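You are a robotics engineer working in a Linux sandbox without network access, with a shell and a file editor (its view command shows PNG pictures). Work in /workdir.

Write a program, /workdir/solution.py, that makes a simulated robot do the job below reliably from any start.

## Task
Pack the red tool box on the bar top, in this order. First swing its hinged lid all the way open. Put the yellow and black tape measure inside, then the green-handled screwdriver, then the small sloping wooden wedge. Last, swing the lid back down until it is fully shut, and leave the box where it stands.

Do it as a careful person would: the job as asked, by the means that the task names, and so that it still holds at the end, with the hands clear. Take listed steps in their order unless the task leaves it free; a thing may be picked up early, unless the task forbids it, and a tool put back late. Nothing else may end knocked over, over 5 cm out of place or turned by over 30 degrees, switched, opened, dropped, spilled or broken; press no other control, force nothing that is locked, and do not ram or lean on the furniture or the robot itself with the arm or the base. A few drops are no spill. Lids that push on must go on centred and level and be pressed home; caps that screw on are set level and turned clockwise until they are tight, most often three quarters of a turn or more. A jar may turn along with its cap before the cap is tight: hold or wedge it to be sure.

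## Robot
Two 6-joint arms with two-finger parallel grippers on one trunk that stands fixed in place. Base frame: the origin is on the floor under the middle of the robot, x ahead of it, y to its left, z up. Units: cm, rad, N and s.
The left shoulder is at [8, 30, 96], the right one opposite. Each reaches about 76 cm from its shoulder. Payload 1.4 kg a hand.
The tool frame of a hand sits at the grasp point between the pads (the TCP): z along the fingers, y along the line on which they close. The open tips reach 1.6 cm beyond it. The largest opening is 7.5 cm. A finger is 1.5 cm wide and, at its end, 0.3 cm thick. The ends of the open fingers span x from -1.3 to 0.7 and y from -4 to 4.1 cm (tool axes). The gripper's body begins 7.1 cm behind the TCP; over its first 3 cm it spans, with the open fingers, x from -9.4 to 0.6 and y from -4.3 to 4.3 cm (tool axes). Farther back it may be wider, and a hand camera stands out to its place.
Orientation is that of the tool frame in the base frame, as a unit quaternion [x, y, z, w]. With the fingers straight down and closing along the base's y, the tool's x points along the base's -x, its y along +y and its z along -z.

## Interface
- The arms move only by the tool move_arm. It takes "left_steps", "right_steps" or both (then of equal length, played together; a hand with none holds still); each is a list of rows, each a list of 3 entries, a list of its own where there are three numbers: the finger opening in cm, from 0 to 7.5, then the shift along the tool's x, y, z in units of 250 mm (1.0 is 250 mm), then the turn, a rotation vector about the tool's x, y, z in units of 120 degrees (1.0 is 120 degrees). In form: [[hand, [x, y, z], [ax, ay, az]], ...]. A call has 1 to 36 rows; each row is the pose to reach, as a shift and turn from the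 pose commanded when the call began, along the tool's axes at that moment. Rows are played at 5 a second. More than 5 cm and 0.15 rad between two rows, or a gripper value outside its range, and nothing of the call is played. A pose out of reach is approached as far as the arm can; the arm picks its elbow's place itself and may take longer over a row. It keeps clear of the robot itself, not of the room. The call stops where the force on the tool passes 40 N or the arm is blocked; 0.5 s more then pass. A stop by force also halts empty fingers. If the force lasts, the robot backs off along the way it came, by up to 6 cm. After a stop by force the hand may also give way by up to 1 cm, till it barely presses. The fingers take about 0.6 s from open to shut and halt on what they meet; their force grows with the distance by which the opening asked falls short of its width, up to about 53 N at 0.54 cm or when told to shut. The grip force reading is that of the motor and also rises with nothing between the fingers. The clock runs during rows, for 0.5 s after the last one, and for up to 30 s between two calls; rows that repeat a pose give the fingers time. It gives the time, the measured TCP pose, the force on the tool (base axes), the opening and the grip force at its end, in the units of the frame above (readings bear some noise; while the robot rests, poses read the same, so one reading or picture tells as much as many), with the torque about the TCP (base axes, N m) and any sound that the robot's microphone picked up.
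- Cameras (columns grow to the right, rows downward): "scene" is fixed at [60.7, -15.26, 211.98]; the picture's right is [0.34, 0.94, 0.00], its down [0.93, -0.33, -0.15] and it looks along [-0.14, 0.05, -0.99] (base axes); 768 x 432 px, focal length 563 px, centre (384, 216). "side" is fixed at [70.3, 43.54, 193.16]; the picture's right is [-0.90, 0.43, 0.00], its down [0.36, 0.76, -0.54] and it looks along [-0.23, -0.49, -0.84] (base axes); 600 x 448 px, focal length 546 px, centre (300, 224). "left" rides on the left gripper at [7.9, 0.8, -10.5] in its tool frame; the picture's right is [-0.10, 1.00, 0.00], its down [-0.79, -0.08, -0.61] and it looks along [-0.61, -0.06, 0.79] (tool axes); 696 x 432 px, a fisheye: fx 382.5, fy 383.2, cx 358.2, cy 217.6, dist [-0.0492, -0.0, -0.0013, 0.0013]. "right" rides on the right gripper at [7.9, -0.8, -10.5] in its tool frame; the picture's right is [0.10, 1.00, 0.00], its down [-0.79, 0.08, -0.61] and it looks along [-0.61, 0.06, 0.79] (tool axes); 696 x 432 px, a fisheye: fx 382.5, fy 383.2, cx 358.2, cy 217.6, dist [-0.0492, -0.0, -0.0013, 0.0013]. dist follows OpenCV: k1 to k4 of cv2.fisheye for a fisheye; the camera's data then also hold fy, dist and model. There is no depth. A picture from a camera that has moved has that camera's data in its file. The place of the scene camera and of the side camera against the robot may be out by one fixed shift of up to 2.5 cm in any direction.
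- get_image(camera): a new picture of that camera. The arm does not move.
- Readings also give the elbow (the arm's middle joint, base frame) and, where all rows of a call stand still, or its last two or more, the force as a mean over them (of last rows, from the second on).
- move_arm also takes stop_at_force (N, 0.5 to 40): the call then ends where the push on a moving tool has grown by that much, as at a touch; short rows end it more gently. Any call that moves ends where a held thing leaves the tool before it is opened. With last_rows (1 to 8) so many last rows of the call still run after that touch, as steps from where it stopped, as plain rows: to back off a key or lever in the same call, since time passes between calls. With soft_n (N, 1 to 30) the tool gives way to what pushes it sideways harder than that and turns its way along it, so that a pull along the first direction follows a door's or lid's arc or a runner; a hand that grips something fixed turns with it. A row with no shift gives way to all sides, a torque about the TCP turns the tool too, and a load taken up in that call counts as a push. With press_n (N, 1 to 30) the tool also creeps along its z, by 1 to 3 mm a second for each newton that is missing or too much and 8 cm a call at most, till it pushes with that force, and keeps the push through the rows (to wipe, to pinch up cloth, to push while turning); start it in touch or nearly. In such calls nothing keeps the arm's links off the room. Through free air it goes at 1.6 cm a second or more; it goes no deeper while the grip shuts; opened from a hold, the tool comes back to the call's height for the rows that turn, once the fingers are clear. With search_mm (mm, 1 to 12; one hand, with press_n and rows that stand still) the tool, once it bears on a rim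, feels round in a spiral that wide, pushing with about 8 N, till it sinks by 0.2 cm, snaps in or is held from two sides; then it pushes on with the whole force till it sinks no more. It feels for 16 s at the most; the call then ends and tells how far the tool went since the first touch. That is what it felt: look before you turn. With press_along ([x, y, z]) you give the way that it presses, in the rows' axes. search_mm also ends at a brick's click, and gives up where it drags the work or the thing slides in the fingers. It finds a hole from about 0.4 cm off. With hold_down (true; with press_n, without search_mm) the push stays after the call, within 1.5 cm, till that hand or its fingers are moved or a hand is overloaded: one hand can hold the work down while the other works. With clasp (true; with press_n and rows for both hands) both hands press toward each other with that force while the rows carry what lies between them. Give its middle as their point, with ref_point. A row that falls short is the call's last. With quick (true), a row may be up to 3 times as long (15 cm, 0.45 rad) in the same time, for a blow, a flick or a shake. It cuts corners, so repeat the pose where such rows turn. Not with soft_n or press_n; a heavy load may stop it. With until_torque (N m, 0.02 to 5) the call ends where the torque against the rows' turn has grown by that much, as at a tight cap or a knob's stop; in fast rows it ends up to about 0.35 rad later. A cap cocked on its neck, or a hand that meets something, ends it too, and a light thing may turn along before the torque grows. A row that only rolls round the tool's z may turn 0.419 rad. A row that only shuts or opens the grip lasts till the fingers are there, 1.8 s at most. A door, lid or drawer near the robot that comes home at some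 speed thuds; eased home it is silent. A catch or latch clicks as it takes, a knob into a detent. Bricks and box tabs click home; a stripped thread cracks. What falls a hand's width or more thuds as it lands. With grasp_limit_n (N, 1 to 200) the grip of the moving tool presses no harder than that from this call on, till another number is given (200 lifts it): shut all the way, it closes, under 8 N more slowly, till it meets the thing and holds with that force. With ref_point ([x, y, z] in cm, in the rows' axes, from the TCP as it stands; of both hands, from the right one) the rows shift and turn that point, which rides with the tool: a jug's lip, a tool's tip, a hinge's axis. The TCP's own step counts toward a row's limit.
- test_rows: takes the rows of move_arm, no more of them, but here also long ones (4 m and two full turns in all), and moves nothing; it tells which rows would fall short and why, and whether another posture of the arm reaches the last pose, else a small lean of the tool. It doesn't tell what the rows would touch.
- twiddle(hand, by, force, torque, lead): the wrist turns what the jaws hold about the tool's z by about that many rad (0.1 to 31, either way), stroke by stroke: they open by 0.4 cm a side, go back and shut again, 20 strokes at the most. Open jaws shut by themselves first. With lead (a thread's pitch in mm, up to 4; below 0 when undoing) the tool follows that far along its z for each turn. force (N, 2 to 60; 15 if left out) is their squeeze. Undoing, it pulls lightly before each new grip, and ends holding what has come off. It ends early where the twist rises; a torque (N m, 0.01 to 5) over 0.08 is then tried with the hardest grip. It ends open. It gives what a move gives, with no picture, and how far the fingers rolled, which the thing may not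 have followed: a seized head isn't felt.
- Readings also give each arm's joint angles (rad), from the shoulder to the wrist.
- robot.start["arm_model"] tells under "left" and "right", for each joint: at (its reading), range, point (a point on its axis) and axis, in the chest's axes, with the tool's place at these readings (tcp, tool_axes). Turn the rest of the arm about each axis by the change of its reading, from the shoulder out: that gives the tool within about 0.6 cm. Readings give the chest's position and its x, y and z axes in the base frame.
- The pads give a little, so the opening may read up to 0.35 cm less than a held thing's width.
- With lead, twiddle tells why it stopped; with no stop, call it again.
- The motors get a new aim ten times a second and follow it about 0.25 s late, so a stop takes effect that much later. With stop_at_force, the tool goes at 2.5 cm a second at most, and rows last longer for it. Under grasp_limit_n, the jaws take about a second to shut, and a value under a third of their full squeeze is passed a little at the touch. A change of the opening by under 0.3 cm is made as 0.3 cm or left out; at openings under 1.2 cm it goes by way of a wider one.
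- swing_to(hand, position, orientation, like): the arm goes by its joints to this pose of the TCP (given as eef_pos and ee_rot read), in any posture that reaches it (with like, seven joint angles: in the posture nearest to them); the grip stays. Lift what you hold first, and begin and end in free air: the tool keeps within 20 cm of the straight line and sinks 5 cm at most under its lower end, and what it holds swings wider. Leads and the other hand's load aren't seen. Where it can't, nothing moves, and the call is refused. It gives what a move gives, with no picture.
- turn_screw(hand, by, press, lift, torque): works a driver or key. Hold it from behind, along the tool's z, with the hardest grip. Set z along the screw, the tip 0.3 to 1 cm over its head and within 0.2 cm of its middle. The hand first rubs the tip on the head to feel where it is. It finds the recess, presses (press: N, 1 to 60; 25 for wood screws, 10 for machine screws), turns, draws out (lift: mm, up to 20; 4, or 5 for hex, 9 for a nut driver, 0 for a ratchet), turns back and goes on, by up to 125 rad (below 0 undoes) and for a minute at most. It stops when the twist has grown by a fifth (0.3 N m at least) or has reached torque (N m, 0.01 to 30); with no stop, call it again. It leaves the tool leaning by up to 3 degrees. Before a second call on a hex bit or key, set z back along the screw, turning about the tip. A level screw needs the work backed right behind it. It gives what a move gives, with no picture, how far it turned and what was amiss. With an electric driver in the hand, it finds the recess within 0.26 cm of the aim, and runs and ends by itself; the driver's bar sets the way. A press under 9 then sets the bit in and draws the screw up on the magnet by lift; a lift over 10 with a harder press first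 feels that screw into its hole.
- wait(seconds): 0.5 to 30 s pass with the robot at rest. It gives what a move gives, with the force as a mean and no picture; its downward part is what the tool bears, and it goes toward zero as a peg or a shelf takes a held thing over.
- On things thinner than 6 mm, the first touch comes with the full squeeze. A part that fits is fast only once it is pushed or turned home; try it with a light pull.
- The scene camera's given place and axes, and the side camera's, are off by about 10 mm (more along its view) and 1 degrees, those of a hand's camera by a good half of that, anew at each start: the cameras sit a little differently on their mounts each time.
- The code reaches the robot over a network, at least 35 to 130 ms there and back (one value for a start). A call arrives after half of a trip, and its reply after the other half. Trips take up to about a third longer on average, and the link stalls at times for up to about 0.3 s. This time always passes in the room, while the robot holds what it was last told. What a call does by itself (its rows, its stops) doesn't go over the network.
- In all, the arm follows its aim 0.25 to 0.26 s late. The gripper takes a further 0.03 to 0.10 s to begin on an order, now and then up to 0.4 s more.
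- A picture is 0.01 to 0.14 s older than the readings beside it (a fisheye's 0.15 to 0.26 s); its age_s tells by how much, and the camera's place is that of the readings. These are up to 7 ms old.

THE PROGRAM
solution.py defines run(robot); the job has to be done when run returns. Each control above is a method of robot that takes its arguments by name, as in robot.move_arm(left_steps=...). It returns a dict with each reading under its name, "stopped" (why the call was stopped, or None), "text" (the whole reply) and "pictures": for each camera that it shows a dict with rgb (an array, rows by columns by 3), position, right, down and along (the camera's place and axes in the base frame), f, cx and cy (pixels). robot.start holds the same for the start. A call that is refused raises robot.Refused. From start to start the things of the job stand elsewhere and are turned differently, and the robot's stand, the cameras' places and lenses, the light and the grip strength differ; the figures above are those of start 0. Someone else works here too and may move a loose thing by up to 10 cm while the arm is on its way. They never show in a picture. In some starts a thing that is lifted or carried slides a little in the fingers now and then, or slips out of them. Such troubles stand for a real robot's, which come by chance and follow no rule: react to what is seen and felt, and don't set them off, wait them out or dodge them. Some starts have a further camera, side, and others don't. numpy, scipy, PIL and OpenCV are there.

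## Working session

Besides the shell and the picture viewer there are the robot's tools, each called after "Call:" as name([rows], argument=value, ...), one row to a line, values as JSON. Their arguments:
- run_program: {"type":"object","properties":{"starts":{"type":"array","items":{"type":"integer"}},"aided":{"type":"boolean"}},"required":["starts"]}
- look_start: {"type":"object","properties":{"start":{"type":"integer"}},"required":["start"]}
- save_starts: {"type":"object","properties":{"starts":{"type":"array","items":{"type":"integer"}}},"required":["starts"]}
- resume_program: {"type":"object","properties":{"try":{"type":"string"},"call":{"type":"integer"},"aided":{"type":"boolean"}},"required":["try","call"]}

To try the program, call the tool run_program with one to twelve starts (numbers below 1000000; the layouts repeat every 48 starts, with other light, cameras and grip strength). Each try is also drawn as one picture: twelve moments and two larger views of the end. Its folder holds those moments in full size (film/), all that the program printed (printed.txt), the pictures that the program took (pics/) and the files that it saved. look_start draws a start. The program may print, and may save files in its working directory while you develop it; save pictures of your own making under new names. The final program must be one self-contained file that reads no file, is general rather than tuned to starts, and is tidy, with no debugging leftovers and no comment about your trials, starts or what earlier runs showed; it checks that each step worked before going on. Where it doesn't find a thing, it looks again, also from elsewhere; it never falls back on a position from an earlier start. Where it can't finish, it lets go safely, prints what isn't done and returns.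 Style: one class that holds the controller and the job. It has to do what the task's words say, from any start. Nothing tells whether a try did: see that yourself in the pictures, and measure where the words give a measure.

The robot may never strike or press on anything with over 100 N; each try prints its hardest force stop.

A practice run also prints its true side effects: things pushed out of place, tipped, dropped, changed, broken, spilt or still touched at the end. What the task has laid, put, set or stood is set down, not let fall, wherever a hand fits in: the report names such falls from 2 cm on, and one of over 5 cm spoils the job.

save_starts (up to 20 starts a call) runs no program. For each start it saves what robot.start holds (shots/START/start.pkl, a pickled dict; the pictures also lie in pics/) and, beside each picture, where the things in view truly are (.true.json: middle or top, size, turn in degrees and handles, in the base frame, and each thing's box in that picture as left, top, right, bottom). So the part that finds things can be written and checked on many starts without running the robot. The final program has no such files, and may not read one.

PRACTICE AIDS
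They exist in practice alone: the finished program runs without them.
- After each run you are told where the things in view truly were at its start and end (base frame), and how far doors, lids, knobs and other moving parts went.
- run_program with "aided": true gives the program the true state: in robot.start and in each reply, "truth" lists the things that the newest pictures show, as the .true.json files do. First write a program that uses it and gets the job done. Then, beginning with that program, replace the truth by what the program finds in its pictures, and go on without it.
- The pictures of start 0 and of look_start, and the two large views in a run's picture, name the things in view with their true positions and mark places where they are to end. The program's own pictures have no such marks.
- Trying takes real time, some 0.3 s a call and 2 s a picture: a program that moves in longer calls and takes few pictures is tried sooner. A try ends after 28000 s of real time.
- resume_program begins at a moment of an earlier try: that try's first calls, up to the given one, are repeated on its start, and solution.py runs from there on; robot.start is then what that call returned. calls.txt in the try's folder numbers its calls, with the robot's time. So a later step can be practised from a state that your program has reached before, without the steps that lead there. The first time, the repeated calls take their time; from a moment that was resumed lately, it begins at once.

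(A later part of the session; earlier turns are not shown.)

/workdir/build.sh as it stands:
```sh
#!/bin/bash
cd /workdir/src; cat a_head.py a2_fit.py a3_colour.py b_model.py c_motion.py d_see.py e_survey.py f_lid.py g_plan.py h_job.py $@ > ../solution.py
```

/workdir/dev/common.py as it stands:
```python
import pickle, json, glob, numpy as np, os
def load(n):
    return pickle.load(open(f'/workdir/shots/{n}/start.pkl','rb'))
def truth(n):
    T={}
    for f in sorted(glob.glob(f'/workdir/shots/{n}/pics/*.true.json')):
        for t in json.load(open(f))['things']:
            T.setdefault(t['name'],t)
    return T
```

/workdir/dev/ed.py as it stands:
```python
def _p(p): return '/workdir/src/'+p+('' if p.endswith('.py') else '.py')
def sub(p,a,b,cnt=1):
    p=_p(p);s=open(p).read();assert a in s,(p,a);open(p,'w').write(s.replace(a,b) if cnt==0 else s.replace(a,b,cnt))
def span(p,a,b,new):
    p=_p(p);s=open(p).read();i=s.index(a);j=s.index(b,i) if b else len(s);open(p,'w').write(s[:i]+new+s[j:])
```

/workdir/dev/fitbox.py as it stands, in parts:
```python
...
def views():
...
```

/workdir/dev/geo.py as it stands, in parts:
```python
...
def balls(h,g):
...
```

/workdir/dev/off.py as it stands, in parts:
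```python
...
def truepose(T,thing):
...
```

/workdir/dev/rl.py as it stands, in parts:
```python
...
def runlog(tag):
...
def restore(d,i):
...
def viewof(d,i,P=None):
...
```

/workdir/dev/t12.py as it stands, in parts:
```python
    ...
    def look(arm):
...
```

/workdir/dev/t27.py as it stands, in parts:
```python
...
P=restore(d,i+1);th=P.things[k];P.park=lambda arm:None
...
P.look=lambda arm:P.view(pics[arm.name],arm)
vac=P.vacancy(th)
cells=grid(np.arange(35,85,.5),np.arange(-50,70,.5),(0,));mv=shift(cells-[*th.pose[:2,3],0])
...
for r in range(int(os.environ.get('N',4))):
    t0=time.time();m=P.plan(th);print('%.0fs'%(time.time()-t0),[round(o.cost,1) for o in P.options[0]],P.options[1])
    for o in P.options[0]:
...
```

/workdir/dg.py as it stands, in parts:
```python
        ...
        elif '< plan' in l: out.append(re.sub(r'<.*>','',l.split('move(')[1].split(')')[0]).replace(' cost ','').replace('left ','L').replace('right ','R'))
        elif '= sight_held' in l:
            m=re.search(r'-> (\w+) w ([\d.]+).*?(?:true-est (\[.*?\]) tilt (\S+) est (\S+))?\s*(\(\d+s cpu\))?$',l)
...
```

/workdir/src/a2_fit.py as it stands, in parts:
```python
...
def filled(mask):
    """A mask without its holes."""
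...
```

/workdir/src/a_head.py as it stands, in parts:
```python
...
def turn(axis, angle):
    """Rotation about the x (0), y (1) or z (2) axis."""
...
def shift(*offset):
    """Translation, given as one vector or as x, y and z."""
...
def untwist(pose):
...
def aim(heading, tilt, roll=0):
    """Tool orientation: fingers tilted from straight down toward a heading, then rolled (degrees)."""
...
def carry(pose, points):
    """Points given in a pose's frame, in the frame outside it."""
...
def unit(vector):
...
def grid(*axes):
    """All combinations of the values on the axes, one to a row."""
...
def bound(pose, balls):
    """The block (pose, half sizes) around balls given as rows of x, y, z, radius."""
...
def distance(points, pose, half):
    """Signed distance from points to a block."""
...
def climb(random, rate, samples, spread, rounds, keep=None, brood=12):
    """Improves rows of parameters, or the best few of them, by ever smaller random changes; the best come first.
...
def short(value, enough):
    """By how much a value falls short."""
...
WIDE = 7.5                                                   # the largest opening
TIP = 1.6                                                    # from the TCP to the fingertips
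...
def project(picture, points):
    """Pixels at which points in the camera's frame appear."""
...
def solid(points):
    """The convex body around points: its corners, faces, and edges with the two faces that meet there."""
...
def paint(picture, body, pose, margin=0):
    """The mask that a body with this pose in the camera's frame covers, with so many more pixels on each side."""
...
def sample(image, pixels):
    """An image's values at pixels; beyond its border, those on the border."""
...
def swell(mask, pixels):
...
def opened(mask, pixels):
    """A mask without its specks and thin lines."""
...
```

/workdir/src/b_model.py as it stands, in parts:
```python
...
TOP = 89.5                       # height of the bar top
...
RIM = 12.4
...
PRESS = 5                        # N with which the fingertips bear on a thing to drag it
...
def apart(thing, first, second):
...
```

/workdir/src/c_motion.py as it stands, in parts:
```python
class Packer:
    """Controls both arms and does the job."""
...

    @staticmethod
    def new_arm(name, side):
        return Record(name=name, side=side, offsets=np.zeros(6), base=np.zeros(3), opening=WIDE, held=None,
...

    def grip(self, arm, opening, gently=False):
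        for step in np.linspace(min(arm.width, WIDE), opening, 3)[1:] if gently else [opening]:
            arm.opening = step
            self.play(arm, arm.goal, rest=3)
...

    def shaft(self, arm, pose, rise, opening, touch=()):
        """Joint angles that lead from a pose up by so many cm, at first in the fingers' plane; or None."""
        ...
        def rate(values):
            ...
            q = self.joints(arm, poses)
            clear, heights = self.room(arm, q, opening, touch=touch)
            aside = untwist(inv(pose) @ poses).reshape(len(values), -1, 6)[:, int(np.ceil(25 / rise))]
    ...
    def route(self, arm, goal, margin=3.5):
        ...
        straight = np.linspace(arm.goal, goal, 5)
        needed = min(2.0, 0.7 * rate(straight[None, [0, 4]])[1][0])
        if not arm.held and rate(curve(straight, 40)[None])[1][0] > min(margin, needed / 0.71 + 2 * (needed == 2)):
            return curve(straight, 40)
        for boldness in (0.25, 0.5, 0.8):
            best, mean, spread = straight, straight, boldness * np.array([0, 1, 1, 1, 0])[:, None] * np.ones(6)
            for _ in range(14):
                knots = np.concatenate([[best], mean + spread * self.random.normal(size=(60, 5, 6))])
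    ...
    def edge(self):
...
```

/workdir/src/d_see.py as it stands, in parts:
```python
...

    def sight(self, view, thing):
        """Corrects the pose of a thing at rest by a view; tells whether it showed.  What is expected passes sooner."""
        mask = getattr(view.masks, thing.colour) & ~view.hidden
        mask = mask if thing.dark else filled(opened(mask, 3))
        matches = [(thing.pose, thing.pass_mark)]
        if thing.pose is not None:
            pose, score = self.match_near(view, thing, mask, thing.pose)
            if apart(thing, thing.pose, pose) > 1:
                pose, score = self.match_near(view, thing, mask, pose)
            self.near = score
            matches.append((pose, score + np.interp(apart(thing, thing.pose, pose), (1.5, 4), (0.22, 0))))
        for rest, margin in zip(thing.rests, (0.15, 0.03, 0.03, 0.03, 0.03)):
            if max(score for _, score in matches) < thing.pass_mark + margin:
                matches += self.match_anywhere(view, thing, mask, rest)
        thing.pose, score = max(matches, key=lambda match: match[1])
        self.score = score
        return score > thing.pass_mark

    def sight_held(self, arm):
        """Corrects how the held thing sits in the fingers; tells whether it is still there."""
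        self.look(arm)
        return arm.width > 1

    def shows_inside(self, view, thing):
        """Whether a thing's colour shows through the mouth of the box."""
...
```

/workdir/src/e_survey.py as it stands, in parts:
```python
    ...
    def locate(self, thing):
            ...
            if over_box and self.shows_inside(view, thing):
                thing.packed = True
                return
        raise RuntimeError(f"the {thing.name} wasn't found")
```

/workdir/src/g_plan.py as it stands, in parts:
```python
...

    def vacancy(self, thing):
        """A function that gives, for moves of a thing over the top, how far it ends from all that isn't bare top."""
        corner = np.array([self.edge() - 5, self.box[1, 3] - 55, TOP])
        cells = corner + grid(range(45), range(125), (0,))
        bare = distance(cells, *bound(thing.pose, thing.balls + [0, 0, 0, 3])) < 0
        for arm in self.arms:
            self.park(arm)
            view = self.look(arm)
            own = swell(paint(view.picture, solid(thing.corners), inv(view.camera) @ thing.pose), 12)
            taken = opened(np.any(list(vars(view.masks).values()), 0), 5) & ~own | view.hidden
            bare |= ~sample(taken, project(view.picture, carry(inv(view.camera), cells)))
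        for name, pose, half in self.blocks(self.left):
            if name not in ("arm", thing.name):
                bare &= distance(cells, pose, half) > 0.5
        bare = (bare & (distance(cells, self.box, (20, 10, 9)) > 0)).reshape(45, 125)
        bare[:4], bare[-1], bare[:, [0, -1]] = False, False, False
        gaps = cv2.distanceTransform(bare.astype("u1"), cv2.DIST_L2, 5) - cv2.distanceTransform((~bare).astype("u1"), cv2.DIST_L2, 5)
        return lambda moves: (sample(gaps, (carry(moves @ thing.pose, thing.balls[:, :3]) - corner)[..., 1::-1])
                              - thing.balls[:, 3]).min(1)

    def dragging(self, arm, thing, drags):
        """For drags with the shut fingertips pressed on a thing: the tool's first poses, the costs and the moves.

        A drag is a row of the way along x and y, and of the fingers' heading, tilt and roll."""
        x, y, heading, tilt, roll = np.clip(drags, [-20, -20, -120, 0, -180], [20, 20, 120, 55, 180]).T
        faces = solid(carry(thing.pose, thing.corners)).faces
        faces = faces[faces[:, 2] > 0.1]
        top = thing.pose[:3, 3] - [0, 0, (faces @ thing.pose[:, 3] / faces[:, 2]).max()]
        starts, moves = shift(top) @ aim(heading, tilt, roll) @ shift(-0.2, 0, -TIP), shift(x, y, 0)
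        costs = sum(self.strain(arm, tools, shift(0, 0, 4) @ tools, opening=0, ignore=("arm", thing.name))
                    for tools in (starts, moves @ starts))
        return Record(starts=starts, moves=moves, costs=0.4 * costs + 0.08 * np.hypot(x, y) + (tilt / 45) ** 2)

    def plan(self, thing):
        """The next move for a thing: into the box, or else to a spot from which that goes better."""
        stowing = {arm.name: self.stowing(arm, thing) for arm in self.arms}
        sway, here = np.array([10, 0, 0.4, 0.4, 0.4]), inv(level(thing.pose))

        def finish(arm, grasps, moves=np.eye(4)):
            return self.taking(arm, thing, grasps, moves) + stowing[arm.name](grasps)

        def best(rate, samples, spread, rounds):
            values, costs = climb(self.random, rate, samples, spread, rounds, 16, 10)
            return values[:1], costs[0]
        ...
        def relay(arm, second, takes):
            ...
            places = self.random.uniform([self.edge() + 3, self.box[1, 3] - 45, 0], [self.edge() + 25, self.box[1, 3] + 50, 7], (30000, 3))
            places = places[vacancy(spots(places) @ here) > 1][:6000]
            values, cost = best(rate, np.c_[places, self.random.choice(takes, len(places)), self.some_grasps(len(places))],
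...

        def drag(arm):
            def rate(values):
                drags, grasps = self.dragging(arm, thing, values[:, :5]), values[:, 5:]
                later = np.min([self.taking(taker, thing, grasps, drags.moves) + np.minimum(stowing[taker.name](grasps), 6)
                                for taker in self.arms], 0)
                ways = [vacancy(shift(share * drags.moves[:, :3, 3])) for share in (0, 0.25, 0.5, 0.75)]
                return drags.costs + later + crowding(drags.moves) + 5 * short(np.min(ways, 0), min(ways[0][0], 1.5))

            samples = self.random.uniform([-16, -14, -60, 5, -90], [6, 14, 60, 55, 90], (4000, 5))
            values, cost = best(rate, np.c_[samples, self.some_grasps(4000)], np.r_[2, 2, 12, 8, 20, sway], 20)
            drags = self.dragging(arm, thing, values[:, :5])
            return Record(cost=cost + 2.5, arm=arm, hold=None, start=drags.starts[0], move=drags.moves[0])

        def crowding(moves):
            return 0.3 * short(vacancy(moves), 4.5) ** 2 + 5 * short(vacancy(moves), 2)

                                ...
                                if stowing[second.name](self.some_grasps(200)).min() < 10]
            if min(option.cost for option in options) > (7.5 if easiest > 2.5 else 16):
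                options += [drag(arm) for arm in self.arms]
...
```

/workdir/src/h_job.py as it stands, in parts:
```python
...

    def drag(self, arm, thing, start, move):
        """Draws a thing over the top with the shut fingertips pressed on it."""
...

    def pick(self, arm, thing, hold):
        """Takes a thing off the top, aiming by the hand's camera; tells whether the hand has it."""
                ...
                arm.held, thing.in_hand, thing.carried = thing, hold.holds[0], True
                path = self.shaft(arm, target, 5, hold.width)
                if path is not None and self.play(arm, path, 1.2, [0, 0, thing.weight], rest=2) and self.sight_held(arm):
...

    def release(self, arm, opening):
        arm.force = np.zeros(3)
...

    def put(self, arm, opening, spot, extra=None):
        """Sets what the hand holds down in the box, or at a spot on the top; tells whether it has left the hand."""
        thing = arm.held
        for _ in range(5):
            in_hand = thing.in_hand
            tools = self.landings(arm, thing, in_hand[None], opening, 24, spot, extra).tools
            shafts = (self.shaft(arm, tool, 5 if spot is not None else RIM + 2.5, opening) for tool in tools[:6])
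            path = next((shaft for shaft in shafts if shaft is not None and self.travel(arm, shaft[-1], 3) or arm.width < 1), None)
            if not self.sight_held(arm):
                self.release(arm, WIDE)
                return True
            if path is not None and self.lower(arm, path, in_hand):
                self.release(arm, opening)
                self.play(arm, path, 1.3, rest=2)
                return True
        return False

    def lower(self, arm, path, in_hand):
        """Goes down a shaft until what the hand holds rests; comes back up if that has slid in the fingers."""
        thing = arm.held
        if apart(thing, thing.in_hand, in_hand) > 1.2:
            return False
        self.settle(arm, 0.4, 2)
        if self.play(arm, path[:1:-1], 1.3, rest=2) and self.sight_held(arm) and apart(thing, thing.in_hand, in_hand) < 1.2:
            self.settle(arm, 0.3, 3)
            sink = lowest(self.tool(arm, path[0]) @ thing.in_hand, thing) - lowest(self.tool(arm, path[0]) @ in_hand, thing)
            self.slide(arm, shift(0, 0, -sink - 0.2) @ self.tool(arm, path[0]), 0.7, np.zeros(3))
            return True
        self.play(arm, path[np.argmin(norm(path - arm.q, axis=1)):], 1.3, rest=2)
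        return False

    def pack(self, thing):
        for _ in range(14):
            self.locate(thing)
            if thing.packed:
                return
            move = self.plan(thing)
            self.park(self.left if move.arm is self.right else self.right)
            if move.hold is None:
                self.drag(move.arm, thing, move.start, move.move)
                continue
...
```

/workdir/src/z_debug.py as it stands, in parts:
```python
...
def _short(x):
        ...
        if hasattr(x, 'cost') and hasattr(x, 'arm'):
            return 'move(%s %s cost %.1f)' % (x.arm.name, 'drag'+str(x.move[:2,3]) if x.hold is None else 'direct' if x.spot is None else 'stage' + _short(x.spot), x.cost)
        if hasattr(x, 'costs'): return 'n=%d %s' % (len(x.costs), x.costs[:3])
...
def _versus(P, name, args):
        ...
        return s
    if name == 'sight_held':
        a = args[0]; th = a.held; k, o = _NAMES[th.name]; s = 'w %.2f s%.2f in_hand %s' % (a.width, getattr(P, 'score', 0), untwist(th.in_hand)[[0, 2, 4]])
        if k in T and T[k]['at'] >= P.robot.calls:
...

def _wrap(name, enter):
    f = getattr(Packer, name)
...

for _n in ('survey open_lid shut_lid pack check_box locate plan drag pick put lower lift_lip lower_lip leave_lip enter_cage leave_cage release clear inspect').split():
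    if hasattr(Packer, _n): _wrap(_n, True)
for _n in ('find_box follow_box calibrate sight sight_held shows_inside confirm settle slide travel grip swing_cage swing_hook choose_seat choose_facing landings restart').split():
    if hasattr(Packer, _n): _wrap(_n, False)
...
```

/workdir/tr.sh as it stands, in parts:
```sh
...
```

View /workdir/dev/c.jpg

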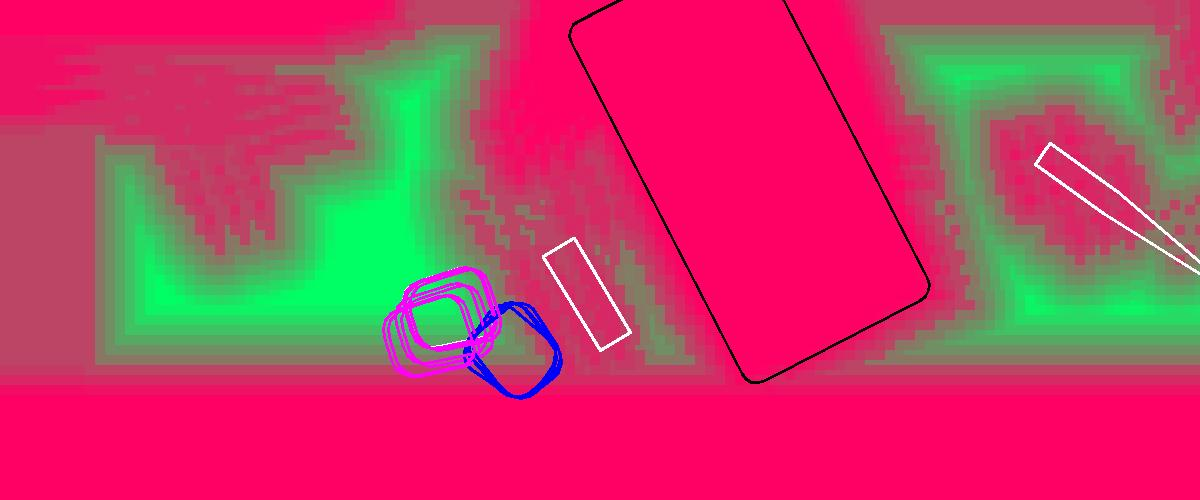

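```bash
cd /workdir/dev; cat > e34.py <<'E'
from ed import *
span('g_plan','    def vacancy(self','    def plan(self','''    def vacancy(self, thing):
        """A function that gives, for moves of a thing over the top, how much room it then has.

        Room counts from all that doesn't look like bare top; the edge and what is known may be somewhat nearer."""
        corner = np.array([self.edge() - 5, self.box[1, 3] - 55, TOP])
        cells = corner + grid(range(45), range(125), (0,))
        others = [(pose, half) for name, pose, half in self.blocks(self.left) if name not in ("arm", "trunk", "lid", thing.name)]
        others.append((self.box, (20, 10, 9)))
        bare = np.min([distance(cells, *block) for block in others + [bound(thing.pose, thing.balls)]], 0) < 6
        bare |= cells[:, 0] < self.edge() + 2
        for arm in self.arms:
            self.park(arm)
            view = self.look(arm)
            own = swell(paint(view.picture, solid(thing.corners), inv(view.camera) @ thing.pose), 12)
            taken = opened(np.any(list(vars(view.masks).values()), 0), 5) & ~own | view.hidden
            bare |= ~sample(taken, project(view.picture, carry(inv(view.camera), cells)))
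        bare = bare.reshape(45, 125)
        bare[-1], bare[:, [0, -1]] = False, False
        gaps = cv2.distanceTransform(bare.astype("u1"), cv2.DIST_L2, 5) - cv2.distanceTransform((~bare).astype("u1"), cv2.DIST_L2, 5)

        def rate(moves):
            points = carry(moves @ thing.pose, thing.balls[:, :3])
            rooms = [sample(gaps, (points - corner)[..., 1::-1])] + [1.2 + 1.4 * distance(points, *block) for block in others]
            return np.minimum((np.min(rooms, 0) - thing.balls[:, 3]).min(1), 1.5 * ((moves @ thing.pose)[:, 0, 3] - self.edge() - 2))

        return rate

    def dragging(self, arm, thing, drags):
        """For drags with both fingertips pressed on a thing: the tool's first poses, the opening, the costs and the moves.

        A drag is a row of the way along x and y, and of the fingers' heading and tilt (degrees)."""
        x, y, heading, tilt = np.clip(drags, [-20, -20, -360, -55], [20, 20, 360, 55]).T
        point, _, _, width, _ = thing.grips[0]
        moves, opening, middle = shift(x, y, 0), 0.6 * width, carry(thing.pose, point)
        faces = solid(carry(thing.pose, thing.corners)).faces
        faces = faces[faces[:, 2] > 0.1]
        top = middle - [0, 0, (faces @ [*middle, 1] / faces[:, 2]).max()]
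        starts = shift(top - 0.4 * unit(moves[:, :3, 3])) @ aim(heading, tilt) @ shift(-0.2, 0, -TIP)
        costs = sum(self.strain(arm, tools, shift(0, 0, 4) @ tools, opening=opening, ignore=("arm", thing.name))
                    for tools in (starts, moves @ starts))
        return Record(starts=starts, opening=opening, moves=moves, costs=0.4 * costs + 0.08 * np.hypot(x, y) + (tilt / 45) ** 2)

''')
span('g_plan','        def drag(arm):','        def crowding','''        def drag(arm):
            def rate(values):
                drags, grasps = self.dragging(arm, thing, values[:, :4]), values[:, 4:]
                later = np.min([self.taking(taker, thing, grasps, drags.moves) + np.minimum(stowing[taker.name](grasps), 6)
                                for taker in self.arms], 0)
                ways = [vacancy(shift(share * drags.moves[:, :3, 3])) for share in (0, 0.25, 0.5, 0.75)]
                return drags.costs + later + crowding(drags.moves) + 5 * short(np.min(ways, 0), min(ways[0][0], 2.5))

            samples = self.random.uniform([-16, -14, -180, -55], [6, 14, 180, 55], (5000, 4))
            values, cost = best(rate, np.c_[samples, self.some_grasps(5000)], np.r_[2, 2, 12, 8, sway], 20)
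            return Record(cost=cost + 2.5, arm=arm, hold=None, drag=self.dragging(arm, thing, values[:, :4]))

''')
sub('g_plan','(7.5 if easiest > 2.5 else 16)','(7.5 if easiest > 2.5 else 25)')
span('h_job','    def drag(self','    def pick(self','''    def drag(self, arm, thing, drag):
        """Draws a thing over the top with both fingertips pressed on it."""
        start, move = inv(thing.pose) @ drag.starts[0], drag.moves[0]
        self.grip(arm, drag.opening)
        if self.travel(arm, self.joints(arm, shift(0, 0, 4) @ thing.pose @ start)) and self.confirm(arm, thing):
            start = thing.pose @ start
            self.slide(arm, shift(0, 0, 1.5) @ start)
            self.settle(arm, 0.3)
            if self.slide(arm, start, 0.7, [0, 0, -PRESS]):
                self.slide(arm, move @ start, 0.9, PRESS * (0.5 * unit(move[:3, 3]) - [0, 0, 1]))
                thing.pose = move @ thing.pose
            self.slide(arm, shift(0, 0, 5) @ self.tool(arm, arm.goal), 1.5, np.zeros(3))
        self.grip(arm, WIDE)

''')
sub('h_job','self.drag(move.arm, thing, move.start, move.move)','self.drag(move.arm, thing, move.drag)')
sub('z_debug',"str(x.move[:2,3])","str(x.drag.moves[0][:2,3])")
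E
python e34.py; sed -i 's/m\.move/m.drag.moves[0]/g' t12.py; sed -i 's/o\.move@/o.drag.moves[0]@/' t27.py; python t27.py 024_start5037 26 0; cp c.jpg c1.jpg;  N=2 python t27.py 024_start4026 22 0; python -c "
from PIL import Image
a,b=Image.open('c1.jpg'),Image.open('c.jpg');c=Image.new('RGB',(1200,1000));c.paste(a,(0,0));c.paste(b,(0,500));c.resize((840,700)).save('c.jpg')"
```

```text
4s [np.float64(20.8), np.float64(247.1), np.float64(20.5)] 0.2704662489544263
  spot [49.03  4.9 ] vac [0.47]
3s [np.float64(22.2), np.float64(249.0), np.float64(19.6)] 0.2713696661396535
  spot [49.06  4.76] vac [0.52]
3s [np.float64(21.6), np.float64(247.4), np.float64(9.0)] 0.27096883258832916
  spot [50.26 18.76] vac [2.32]
4s [np.float64(22.0), np.float64(247.8), np.float64(9.1)] 0.27043654585582505
  spot [50.22 18.66] vac [2.26]
4s [np.float64(282.8), np.float64(780.8), np.float64(13.5), np.float64(321.4)] 281.8184396917457
4s [np.float64(283.0), np.float64(778.9), np.float64(12.8), np.float64(323.1)] 281.8523366717617
```

View /workdir/dev/c.jpg

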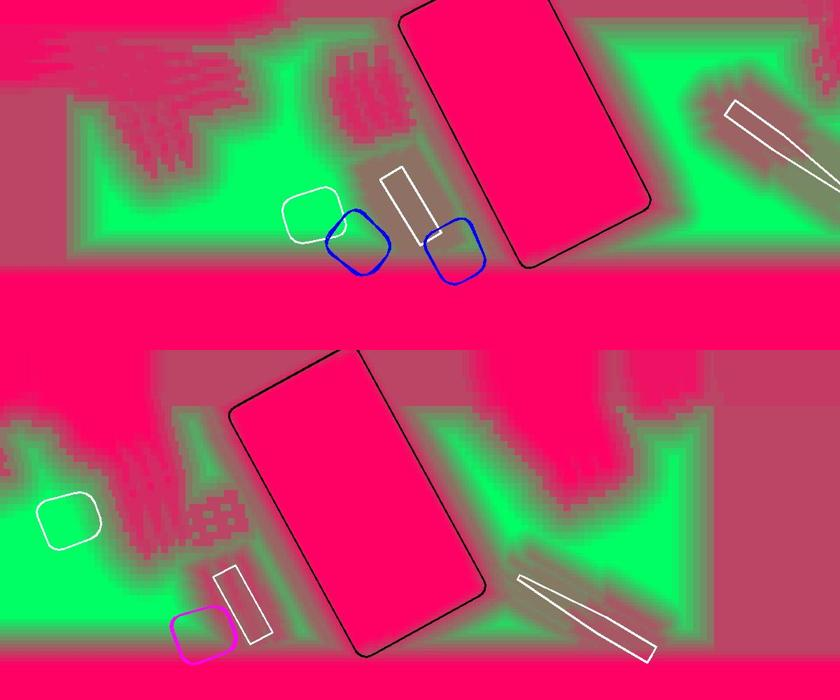

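```bash
cd /workdir/dev; cat > e35.py <<'E'
from ed import *
span('g_plan','''        for arm in self.arms:
            self.park(arm)
            view = self.look(arm)
            own =''','''        bare = bare.reshape''','''        for view in self.left.views + self.right.views:
            taken = opened(np.any(list(vars(view.masks).values()), 0), 5) | view.hidden
            bare |= ~sample(taken, project(view.picture, carry(inv(self.tool(view.arm, view.q) @ view.arm.mount), cells)))
''')
sub('g_plan','[1.2 + 1.4 * distance(points, *block) for block in others]','[2 + distance(points, *block) for block in others]')
sub('g_plan','return 0.3 * short(vacancy(moves), 4.5) ** 2 + 5 * short(vacancy(moves), 2)','''room = vacancy(moves)
            return 0.3 * short(room, 4.5) ** 2 + 30 * short(room, 2.6)''')
sub('g_plan','places[vacancy(spots(places) @ here) > 1][:6000]','places[vacancy(spots(places) @ here) > 2.4][:8000]')
sub('g_plan','climb(self.random, rate, samples, spread, rounds, 16, 10)','climb(self.random, rate, samples, spread, rounds, 2 * rounds, 10)')
sub('g_plan','5 * short(np.min(ways, 0), min(ways[0][0], 2.5))','10 * short(np.min(ways, 0), min(ways[0][0], 2.6))')
E
python e35.py; python - <<'E'
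s=open('t27.py').read()
s=s.replace("vac=P.vacancy(th)","""for j in range(len(d['log'])):
    e=d['log'][j]
    if e['state']['lid']!=0 or e['state']['fixed']['scene'] is not None: break
    if e['cam'] in ('left','right'):
        a={'left':P.left,'right':P.right}[e['cam']];a.views.append(P.view(e['p'],a,q=e['state']['arms'][a.name]['q']))
vac=P.vacancy(th)""").replace("round(o.cost,1)","float(round(o.cost,1))")
open('t27.py','w').write(s)
E
python t27.py 024_start5037 26 0; cp c.jpg c1.jpg;  N=2 python t27.py 024_start4026 22 0; python -c "
from PIL import Image
a,b=Image.open('c1.jpg'),Image.open('c.jpg');c=Image.new('RGB',(1200,1000));c.paste(a,(0,0));c.paste(b,(0,500));c.resize((840,700)).save('c.jpg')"
```

```text
3s [20.8, 247.1, 10.3] 0.2695505477362815
  spot [50.44 18.59] vac [2.6]
3s [22.1, 267.7, 8.3] 0.2714275961165726
  spot [50.68 18.57] vac [2.95]
3s [21.9, 274.2, 9.2] 0.2699186005652614
  spot [50.6  18.53] vac [2.83]
3s [21.3, 246.8, 11.5] 0.27065254046507214
  spot [50.59 18.04] vac [2.82]
4s [282.8, 780.8, 12.4, 320.6] 281.81533251726165
4s [283.2, 781.0, 11.6, 320.2] 281.8210301924115
```

View /workdir/dev/c.jpg

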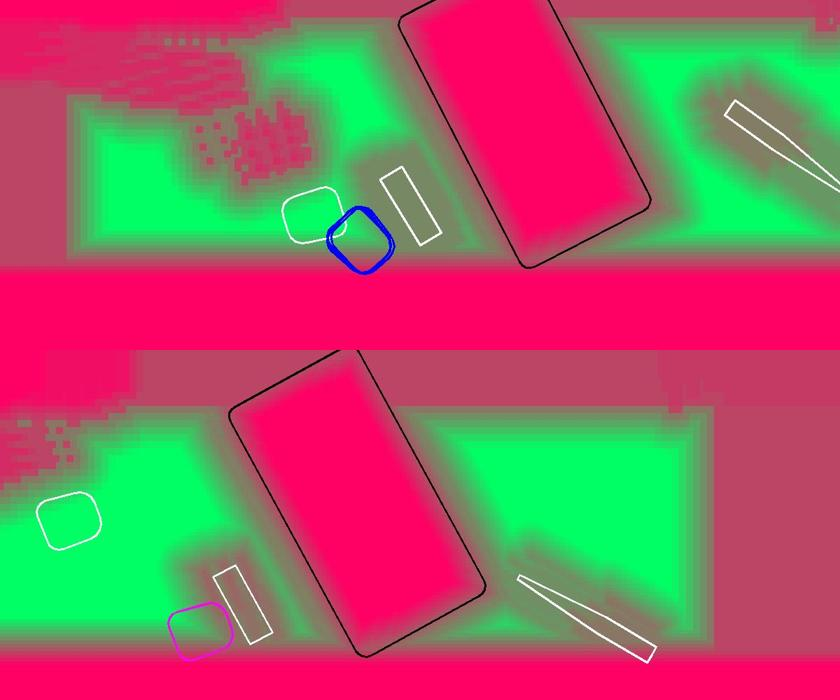

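```bash
cd /workdir/dev; cat > t28.py <<'E'
from rl import *
d=runlog('024_start3002')
for i in (56,60,61,64):
    P=restore(d,i);a=P.right
    print(i,a.goal,'slack',P.slack(a,a.goal),'room',P.room(a,a.goal[None]),a.opening,P.tool(a)[:3,3],a.bias)
    g=P.joints(a, shift(29, -35 * a.side, 111) @ aim(0, 27));r=P.route(a,g);print(r is None)
E
python t28.py; cd ..; ./tr.sh 024_start3002 'picture 56' 60 | grep -v 'so far\|landings\|confirm\|locate\|> plan' | head -30 | cut -c1-170
```

```text
56 [-0.22  1.03  0.76  0.49  1.19  0.27] slack 0.08567999999999998 room (array([1.72]), array([-1.21])) 7.5 [ 69.67 -35.83  92.76] [0. 0. 0. 0. 0. 0.]
True
60 [-0.31  0.8   0.97  0.43  1.13  0.39] slack 0.17559384229501016 room (array([3.21]), array([5.49])) 7.5 [ 68.26 -40.45 103.16] [ 0.02 -0.03 -0.03 -0.11 -0.03  0.02]
False
61 [-0.24 -0.28  1.54  1.37  1.46 -0.24] slack 0.07295187483508064 room (array([6.]), array([19.88])) 7.5 [ 31.54 -34.5  113.66] [0. 0. 0. 0. 0. 0.]
False
64 [-0.24 -0.28  1.54  1.37  1.46 -0.24] slack 0.07295187483508064 room (array([6.]), array([19.88])) 7.5 [ 28.84 -34.92 111.15] [0. 0. 0. 0. 0. 0.]
False
[174 348.1] picture 56 right
[174 348.1] = sight(view, screwdriver) -> True <[73.07 -34.38 90.78] z[0.01 -0. 1.]> yaw -24 s0.85 | err [-1.15 -1.52 -0.02] 1 deg 
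[175 348.1] picture 57 left
[175 348.1] = travel(right) -> False miss [0.15 -2.34 0.15 0.07 -0. 0.01] w 7.42 
[176 348.1] picture 58 right
[176 348.1] < plan -> move(right drag[-6.03 -7.22] cost 12.0) (4s cpu)
[176 348.1] > drag(right, screwdriver, <[71.91 -34.8 93.12] z[0.8 0.19 -0.57]>, <[-6.03 -7.22 0.] z[0. 0. 1.]>)
[177 354.8] = grip(right, 0) -> None miss [-0.34 0.82 0.26 -0.02 -0.01 -0.01] w 0.00 
[178 356.6] = travel(right) -> True miss [-3.16 3.88 -1.42 -0.12 -0.11 -0.04] w 0.00 
[179 356.6] picture 59 right
[179 356.6] = sight(view, screwdriver) -> True <[73.4 -33.5 91.11] z[0. -0. 1.]> yaw -25 s1.05 | err [-0.82 -0.63 0.31] 1 deg 
[180 358.5] = slide(right, <[72.24 -33.91 94.95] z[0.8 0.19 -0.57]>) -> True miss [-2.4 3.96 -0.56 -0.11 -0.09 -0.04] w 0.00 
[182 360.8] = settle(right, 0.30) -> True miss [-0.23 0.23 -0.27 -0. -0.01 -0.] w 0.00 
[183 362.6] = slide(right, <[72.24 -33.91 93.45] z[0.8 0.19 -0.57]>, 0.70, [0, 0, -5]) -> True miss [0.12 -0.59 -0.62 0.03 0.01 0.01] w 0.00 
[184 366.4] = slide(right, <[66.21 -41.13 93.45] z[0.8 0.19 -0.57]>, 0.90, [-1.6 -1.92 -5.]) -> True miss [0.21 0.46 -0.73 -0.02 0.02 0.01] w 0.00 
[185 369.2] = slide(right, <[66.21 -41.13 98.45] z[0.8 0.19 -0.57]>, 1.50, [0. 0. 0.]) -> True miss [3.82 -3.28 0.14 0.1 0.12 0.07] w 0.00 
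[186 371.1] = grip(right, 7.50) -> None miss [3.91 -3.41 0.14 0.1 0.12 0.07] w 7.50 
[186 371.1] < drag -> None 
[187 371.1] picture 60 right
[187 371.1] = sight(view, screwdriver) -> False <[67.37 -40.72 91.11] z[0. -0. 1.]> yaw -25 s0.80 | err [-7.65 -9.34 0.31] 4 deg 
[188 374.9] = travel(right) -> True miss [3.64 -0.42 0.59 0.01 0.17 0.02] w 7.50 
[189 374.9] picture 61 right
[189 374.9] = sight(view, screwdriver) -> True <[75.71 -31.88 90.07] z[-0. 0. 1.]> yaw -22 s1.04 | err [0.68 -0.5 -0.73] 1 deg 
[190 374.9] picture 62 left
[191 374.9] picture 63 right
[191 374.9] < plan -> move(right drag[-11.39 -13.69] cost 19.7) (4s cpu)
[191 374.9] > drag(right, screwdriver, <[74.48 -32.21 92.36] z[0.81 0.1 -0.57]>, <[-11.39 -13.69 0.] z[0. 0. 1.]>)
[192 381.0] = grip(right, 0) -> None miss [0.07 -0.14 0.33 -0. 0.02 0.01] w 0.00 
[192 381.0] = travel(right) -> False miss [0.07 -0.14 0.33 -0. 0.02 0.01] w 0.00 
[193 384.5] = grip(right, 7.50) -> None miss [-0.07 -0.08 0.21 -0. 0.01 0.] w 7.48 
```

```bash
cd /workdir/dev; cat > e36.py <<'E'
from ed import *
sub('c_motion','''    def grip(self, arm, opening, gently=False):
        for step in np.linspace(min(arm.width, WIDE), opening, 3)[1:] if gently else [opening]:
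''','''    def grip(self, arm, opening, gently=False):
        for step in [(arm.width + opening) / 2, opening] if gently and abs(opening - arm.width) > 0.85 else [opening]:
''')
sub('c_motion','''        needed = min(2.0, 0.7 * rate(straight[None, [0, 4]])[1][0])
        if not arm.held and rate(curve(straight, 40)[None])[1][0] > min(margin, needed / 0.71 + 2 * (needed == 2)):
''','''        ends = rate(straight[None, [0, 4]])[1][0]
        needed = min(2.0, 0.7 * ends, ends - 0.3)
        if not arm.held and rate(curve(straight, 40)[None])[1][0] > min(margin, ends - 0.05):
''')
sub('c_motion','''    @staticmethod
    def tightness(''','''    def rise(self, arm, height, forces=None):
        """Takes the hand up from where it is; tells whether it got there."""
        path = self.shaft(arm, self.tool(arm, arm.goal), height, arm.width)
        return path is not None and self.play(arm, path, 1.2, forces, rest=2)

    @staticmethod
    def tightness(''')
sub('c_motion','def shaft(self, arm, pose, rise, opening, touch=()):','def shaft(self, arm, pose, rise, opening):')
sub('c_motion','self.room(arm, q, opening, touch=touch)','self.room(arm, q, opening)',0)
span('d_see','    def sight(self','    def shows_inside','''    def sight(self, view, thing):
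        """Corrects the pose of a thing at rest by a view; tells whether it showed.  What is expected passes sooner."""
        mask = getattr(view.masks, thing.colour) & ~view.hidden
        mask = mask if thing.dark else filled(opened(mask, 3))
        matches = [(thing.pose, 0, 0)]
        for quarter in range(0 if thing.pose is None else 4 if thing.dark else 1):
            guess = thing.pose @ turn(2, quarter * np.pi / 2)
            pose, score = self.match_near(view, thing, mask, guess)
            if apart(thing, guess, pose) > 1:
                pose, score = self.match_near(view, thing, mask, pose)
            matches.append((pose, score - 0.05 * (quarter > 0), np.interp(apart(thing, guess, pose), (1.5, 4), (0.22, 0))))
            if not 0.3 < score < thing.pass_mark:
                break
        for rest, margin in zip(thing.rests, (0.15, 0.03, 0.03, 0.03, 0.03)):
            if max(score + trust for _, score, trust in matches) < thing.pass_mark + margin:
                matches += [(pose, score, 0) for pose, score in self.match_anywhere(view, thing, mask, rest)]
        passed = [(pose, score + trust / 3) for pose, score, trust in matches if score + trust > thing.pass_mark]
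        if passed:
            thing.pose, self.score = max(passed, key=lambda match: match[1])
        return bool(passed)

''')
sub('e_survey','''                thing.packed = True
                return
        raise RuntimeError(f"the {thing.name} wasn't found")''','''                thing.packed = True
                return
        if not thing.packed:
            raise RuntimeError(f"the {thing.name} wasn't found")''')
sub('h_job','''            self.slide(arm, shift(0, 0, 5) @ self.tool(arm, arm.goal), 1.5, np.zeros(3))
''','''            self.rise(arm, 5, np.zeros(3))
''')
span('h_job','''                path = self.shaft(arm, target, 5, hold.width)''','''    def release(self''','''                if self.rise(arm, 5, [0, 0, thing.weight]) and self.holds(arm):
                    return True
        self.release(arm, hold.opening)
        self.slide(arm, target @ shift(0, 0, -over - 2))
        return False

    @staticmethod
    def holds(arm):
        """Whether the shut fingers still have something between them."""
        return arm.width > 1

''')
span('h_job','    def put(self','    def pack(self','''    def put(self, arm, opening, spot, extra=None):
        """Sets what the hand holds down in the box, or at a spot on the top; tells whether it has left the hand."""
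        thing = arm.held
        for _ in range(4):
            tools = self.landings(arm, thing, thing.in_hand[None], opening, 24, spot, extra).tools
            shafts = (self.shaft(arm, tool, 6 if spot is not None else RIM + 2.5, opening) for tool in tools[:6])
            path = next((shaft for shaft in shafts
                         if shaft is not None and self.travel(arm, shaft[-1], 3) or not self.holds(arm)), None)
            if self.holds(arm) and path is not None and self.lower(arm, path):
                self.let_go(arm, path, opening)
                thing.packed = spot is None
                return True
            if not self.holds(arm):
                self.release(arm, WIDE)
                return True
        return False

    def lower(self, arm, path):
        """Goes down a shaft until what the hand holds rests; comes back up if something is in the way."""
        self.settle(arm, 0.4, 2)
        if self.play(arm, path[:1:-1], 1.3, rest=2) and self.holds(arm):
            self.settle(arm, 0.3, 3)
            self.slide(arm, shift(0, 0, -0.2) @ self.tool(arm, path[0]), 0.7, np.zeros(3))
            return True
        self.play(arm, path[np.argmin(norm(path - arm.q, axis=1)):], 1.3, rest=2)
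        return False

    def let_go(self, arm, path, opening):
        """Opens the hand at the foot of a shaft and comes up.

        What barely fits between the fingers may jam and come along, so they feel for it once they should be over it."""
        thing, width = arm.held, arm.width
        self.release(arm, opening)
        top = carry(thing.pose, thing.corners)[:, 2].max() - TOP
        over = min((self.room(arm, path)[1] < top + 0.3).sum(), len(path) - 1)
        for roll in (0.1, -0.1, 0.15) if opening == WIDE else ():
            self.play(arm, path[1:over + 1], 1.3, rest=2)
            self.grip(arm, width - 1.5)
            if arm.width < width - 0.8:
                self.play(arm, path[over:], 1.3, rest=2)
                return
            self.play(arm, path[over::-1], 1.0)
            self.grip(arm, WIDE)
            for angle in (roll, -roll / 3, 0):
                self.slide(arm, self.tool(arm, path[0]) @ turn(2, angle))
        self.play(arm, path, 1.3, rest=2)

''')
sub('h_job','for _ in range(14):','for _ in range(18):')
sub('z_debug',"if name == 'sight_held':\n        a = args[0]; th = a.held;","if name == 'holds' and args[0].held:\n        a = args[0]; th = a.held;")
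sub('z_debug',"sight sight_held shows_inside","sight holds shows_inside")
sub('z_debug',"put lower lift_lip","put lower let_go lift_lip")
sub('z_debug',"settle slide travel grip swing_cage","settle slide travel rise grip swing_cage")
sub('z_debug',"def _wrap(name, enter):","""def _holds(self, arm):
    R = self.robot
    if arm.held and R.log[-1]['call'] != R.calls and R.start.get('truth'): R.get_image(camera=arm.name)
    return arm.width > 1
Packer.holds = _holds


def _wrap(name, enter):""")
E
python e36.py; cd ..; sed -i 's/= sight_held/= holds/' dg.py; ./build.sh z_debug.py; cd dev; cat t21.py | head -30;  python t24.py 024_start4026 0 25 >/dev/null; cat > t29.py <<'E'
from rl import *
tag=sys.argv[1];k=int(sys.argv[2]);d=runlog(tag)
for i in map(int,sys.argv[3:]):
    P,v=viewof(d,i);th=P.things[k];O=truepose(d['log'][i]['truth'],th);t0=time.time();r=P.sight(v,th)
    print(i,r,'%.2f'%getattr(P,'score',0),th.pose[:3,3]-O[:3,3],'%.0f'%np.degrees(norm(untwist(inv(O)@th.pose)[3:])),'%.1fs'%(time.time()-t0))
E
python t29.py 024_start4026 0 25 26 29 30 31 32 33 34
```

```text
# regression over logged sightings: t21.py part nparts pattern...
from rl import *
import re
part,n=int(sys.argv[1]),int(sys.argv[2]);fs=sorted(f for p in sys.argv[3:] for f in glob.glob('/workdir/runs/%s*/trace.txt'%p))[part::n]
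for f in fs:
    tag=f.split('/')[-2];d=runlog(tag);last=None;s=tag+':';on=False;prev=None
    for l in open(f):
        m=re.search(r'picture (\d+)',l)
        if m: last=int(m.group(1))
        on|='> pack' in l
        m=re.search(r'= sight\(view, ([a-z ]+)\) -> (\w+)',l)
        if m and on:
            P,v=viewof(d,last);t=next(t for t in P.things if t.name==m.group(1));T=d['log'][last]['truth'];P.near=0
            if t.pose is not None and P.inside(t.pose) and not os.environ.get('IN'): continue
            if prev!=t.name: s+='\n   '+t.name[:4];prev=t.name
            t0=time.time();ok=P.sight(v,t);k=NAMES[t.name][0];e=''
            if ok and k in T:
                O=truepose(T,t);G=P.box[:3,3]+[0,0,6.1]-T['tool box']['centre'];err=norm(t.pose[:3,3]-O[:3,3]-G);a=np.degrees(norm(untwist(inv(O)@t.pose)[3:]))
                if err>1.3 or a>4: e='(%.1f,%.0f)'%(err,a)
            s+=' %d%s%s%.0f%s'%(last,'' if m.group(2)=='True' else '*','+' if ok else '-',100*P.near,e)
    print(s,flush=True)
25 False 0.00 [-0.37 -1.19  0.54] 64 2.4s
26 True 0.80 [ 0.18 -0.28 -0.1 ] 2 0.6s
29 True 0.75 [-0.13 -0.09  0.04] 1 0.6s
30 True 0.78 [-0.17  0.14  0.18] 1 0.4s
31 True 0.78 [-0.19 -0.11  0.04] 1 0.6s
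32 True 0.73 [-0.04 -0.04  0.07] 0 0.5s
33 True 0.70 [-0.05  0.15  0.16] 0 0.3s
34 True 0.75 [-0.03 -0.01  0.13] 0 0.6s
```

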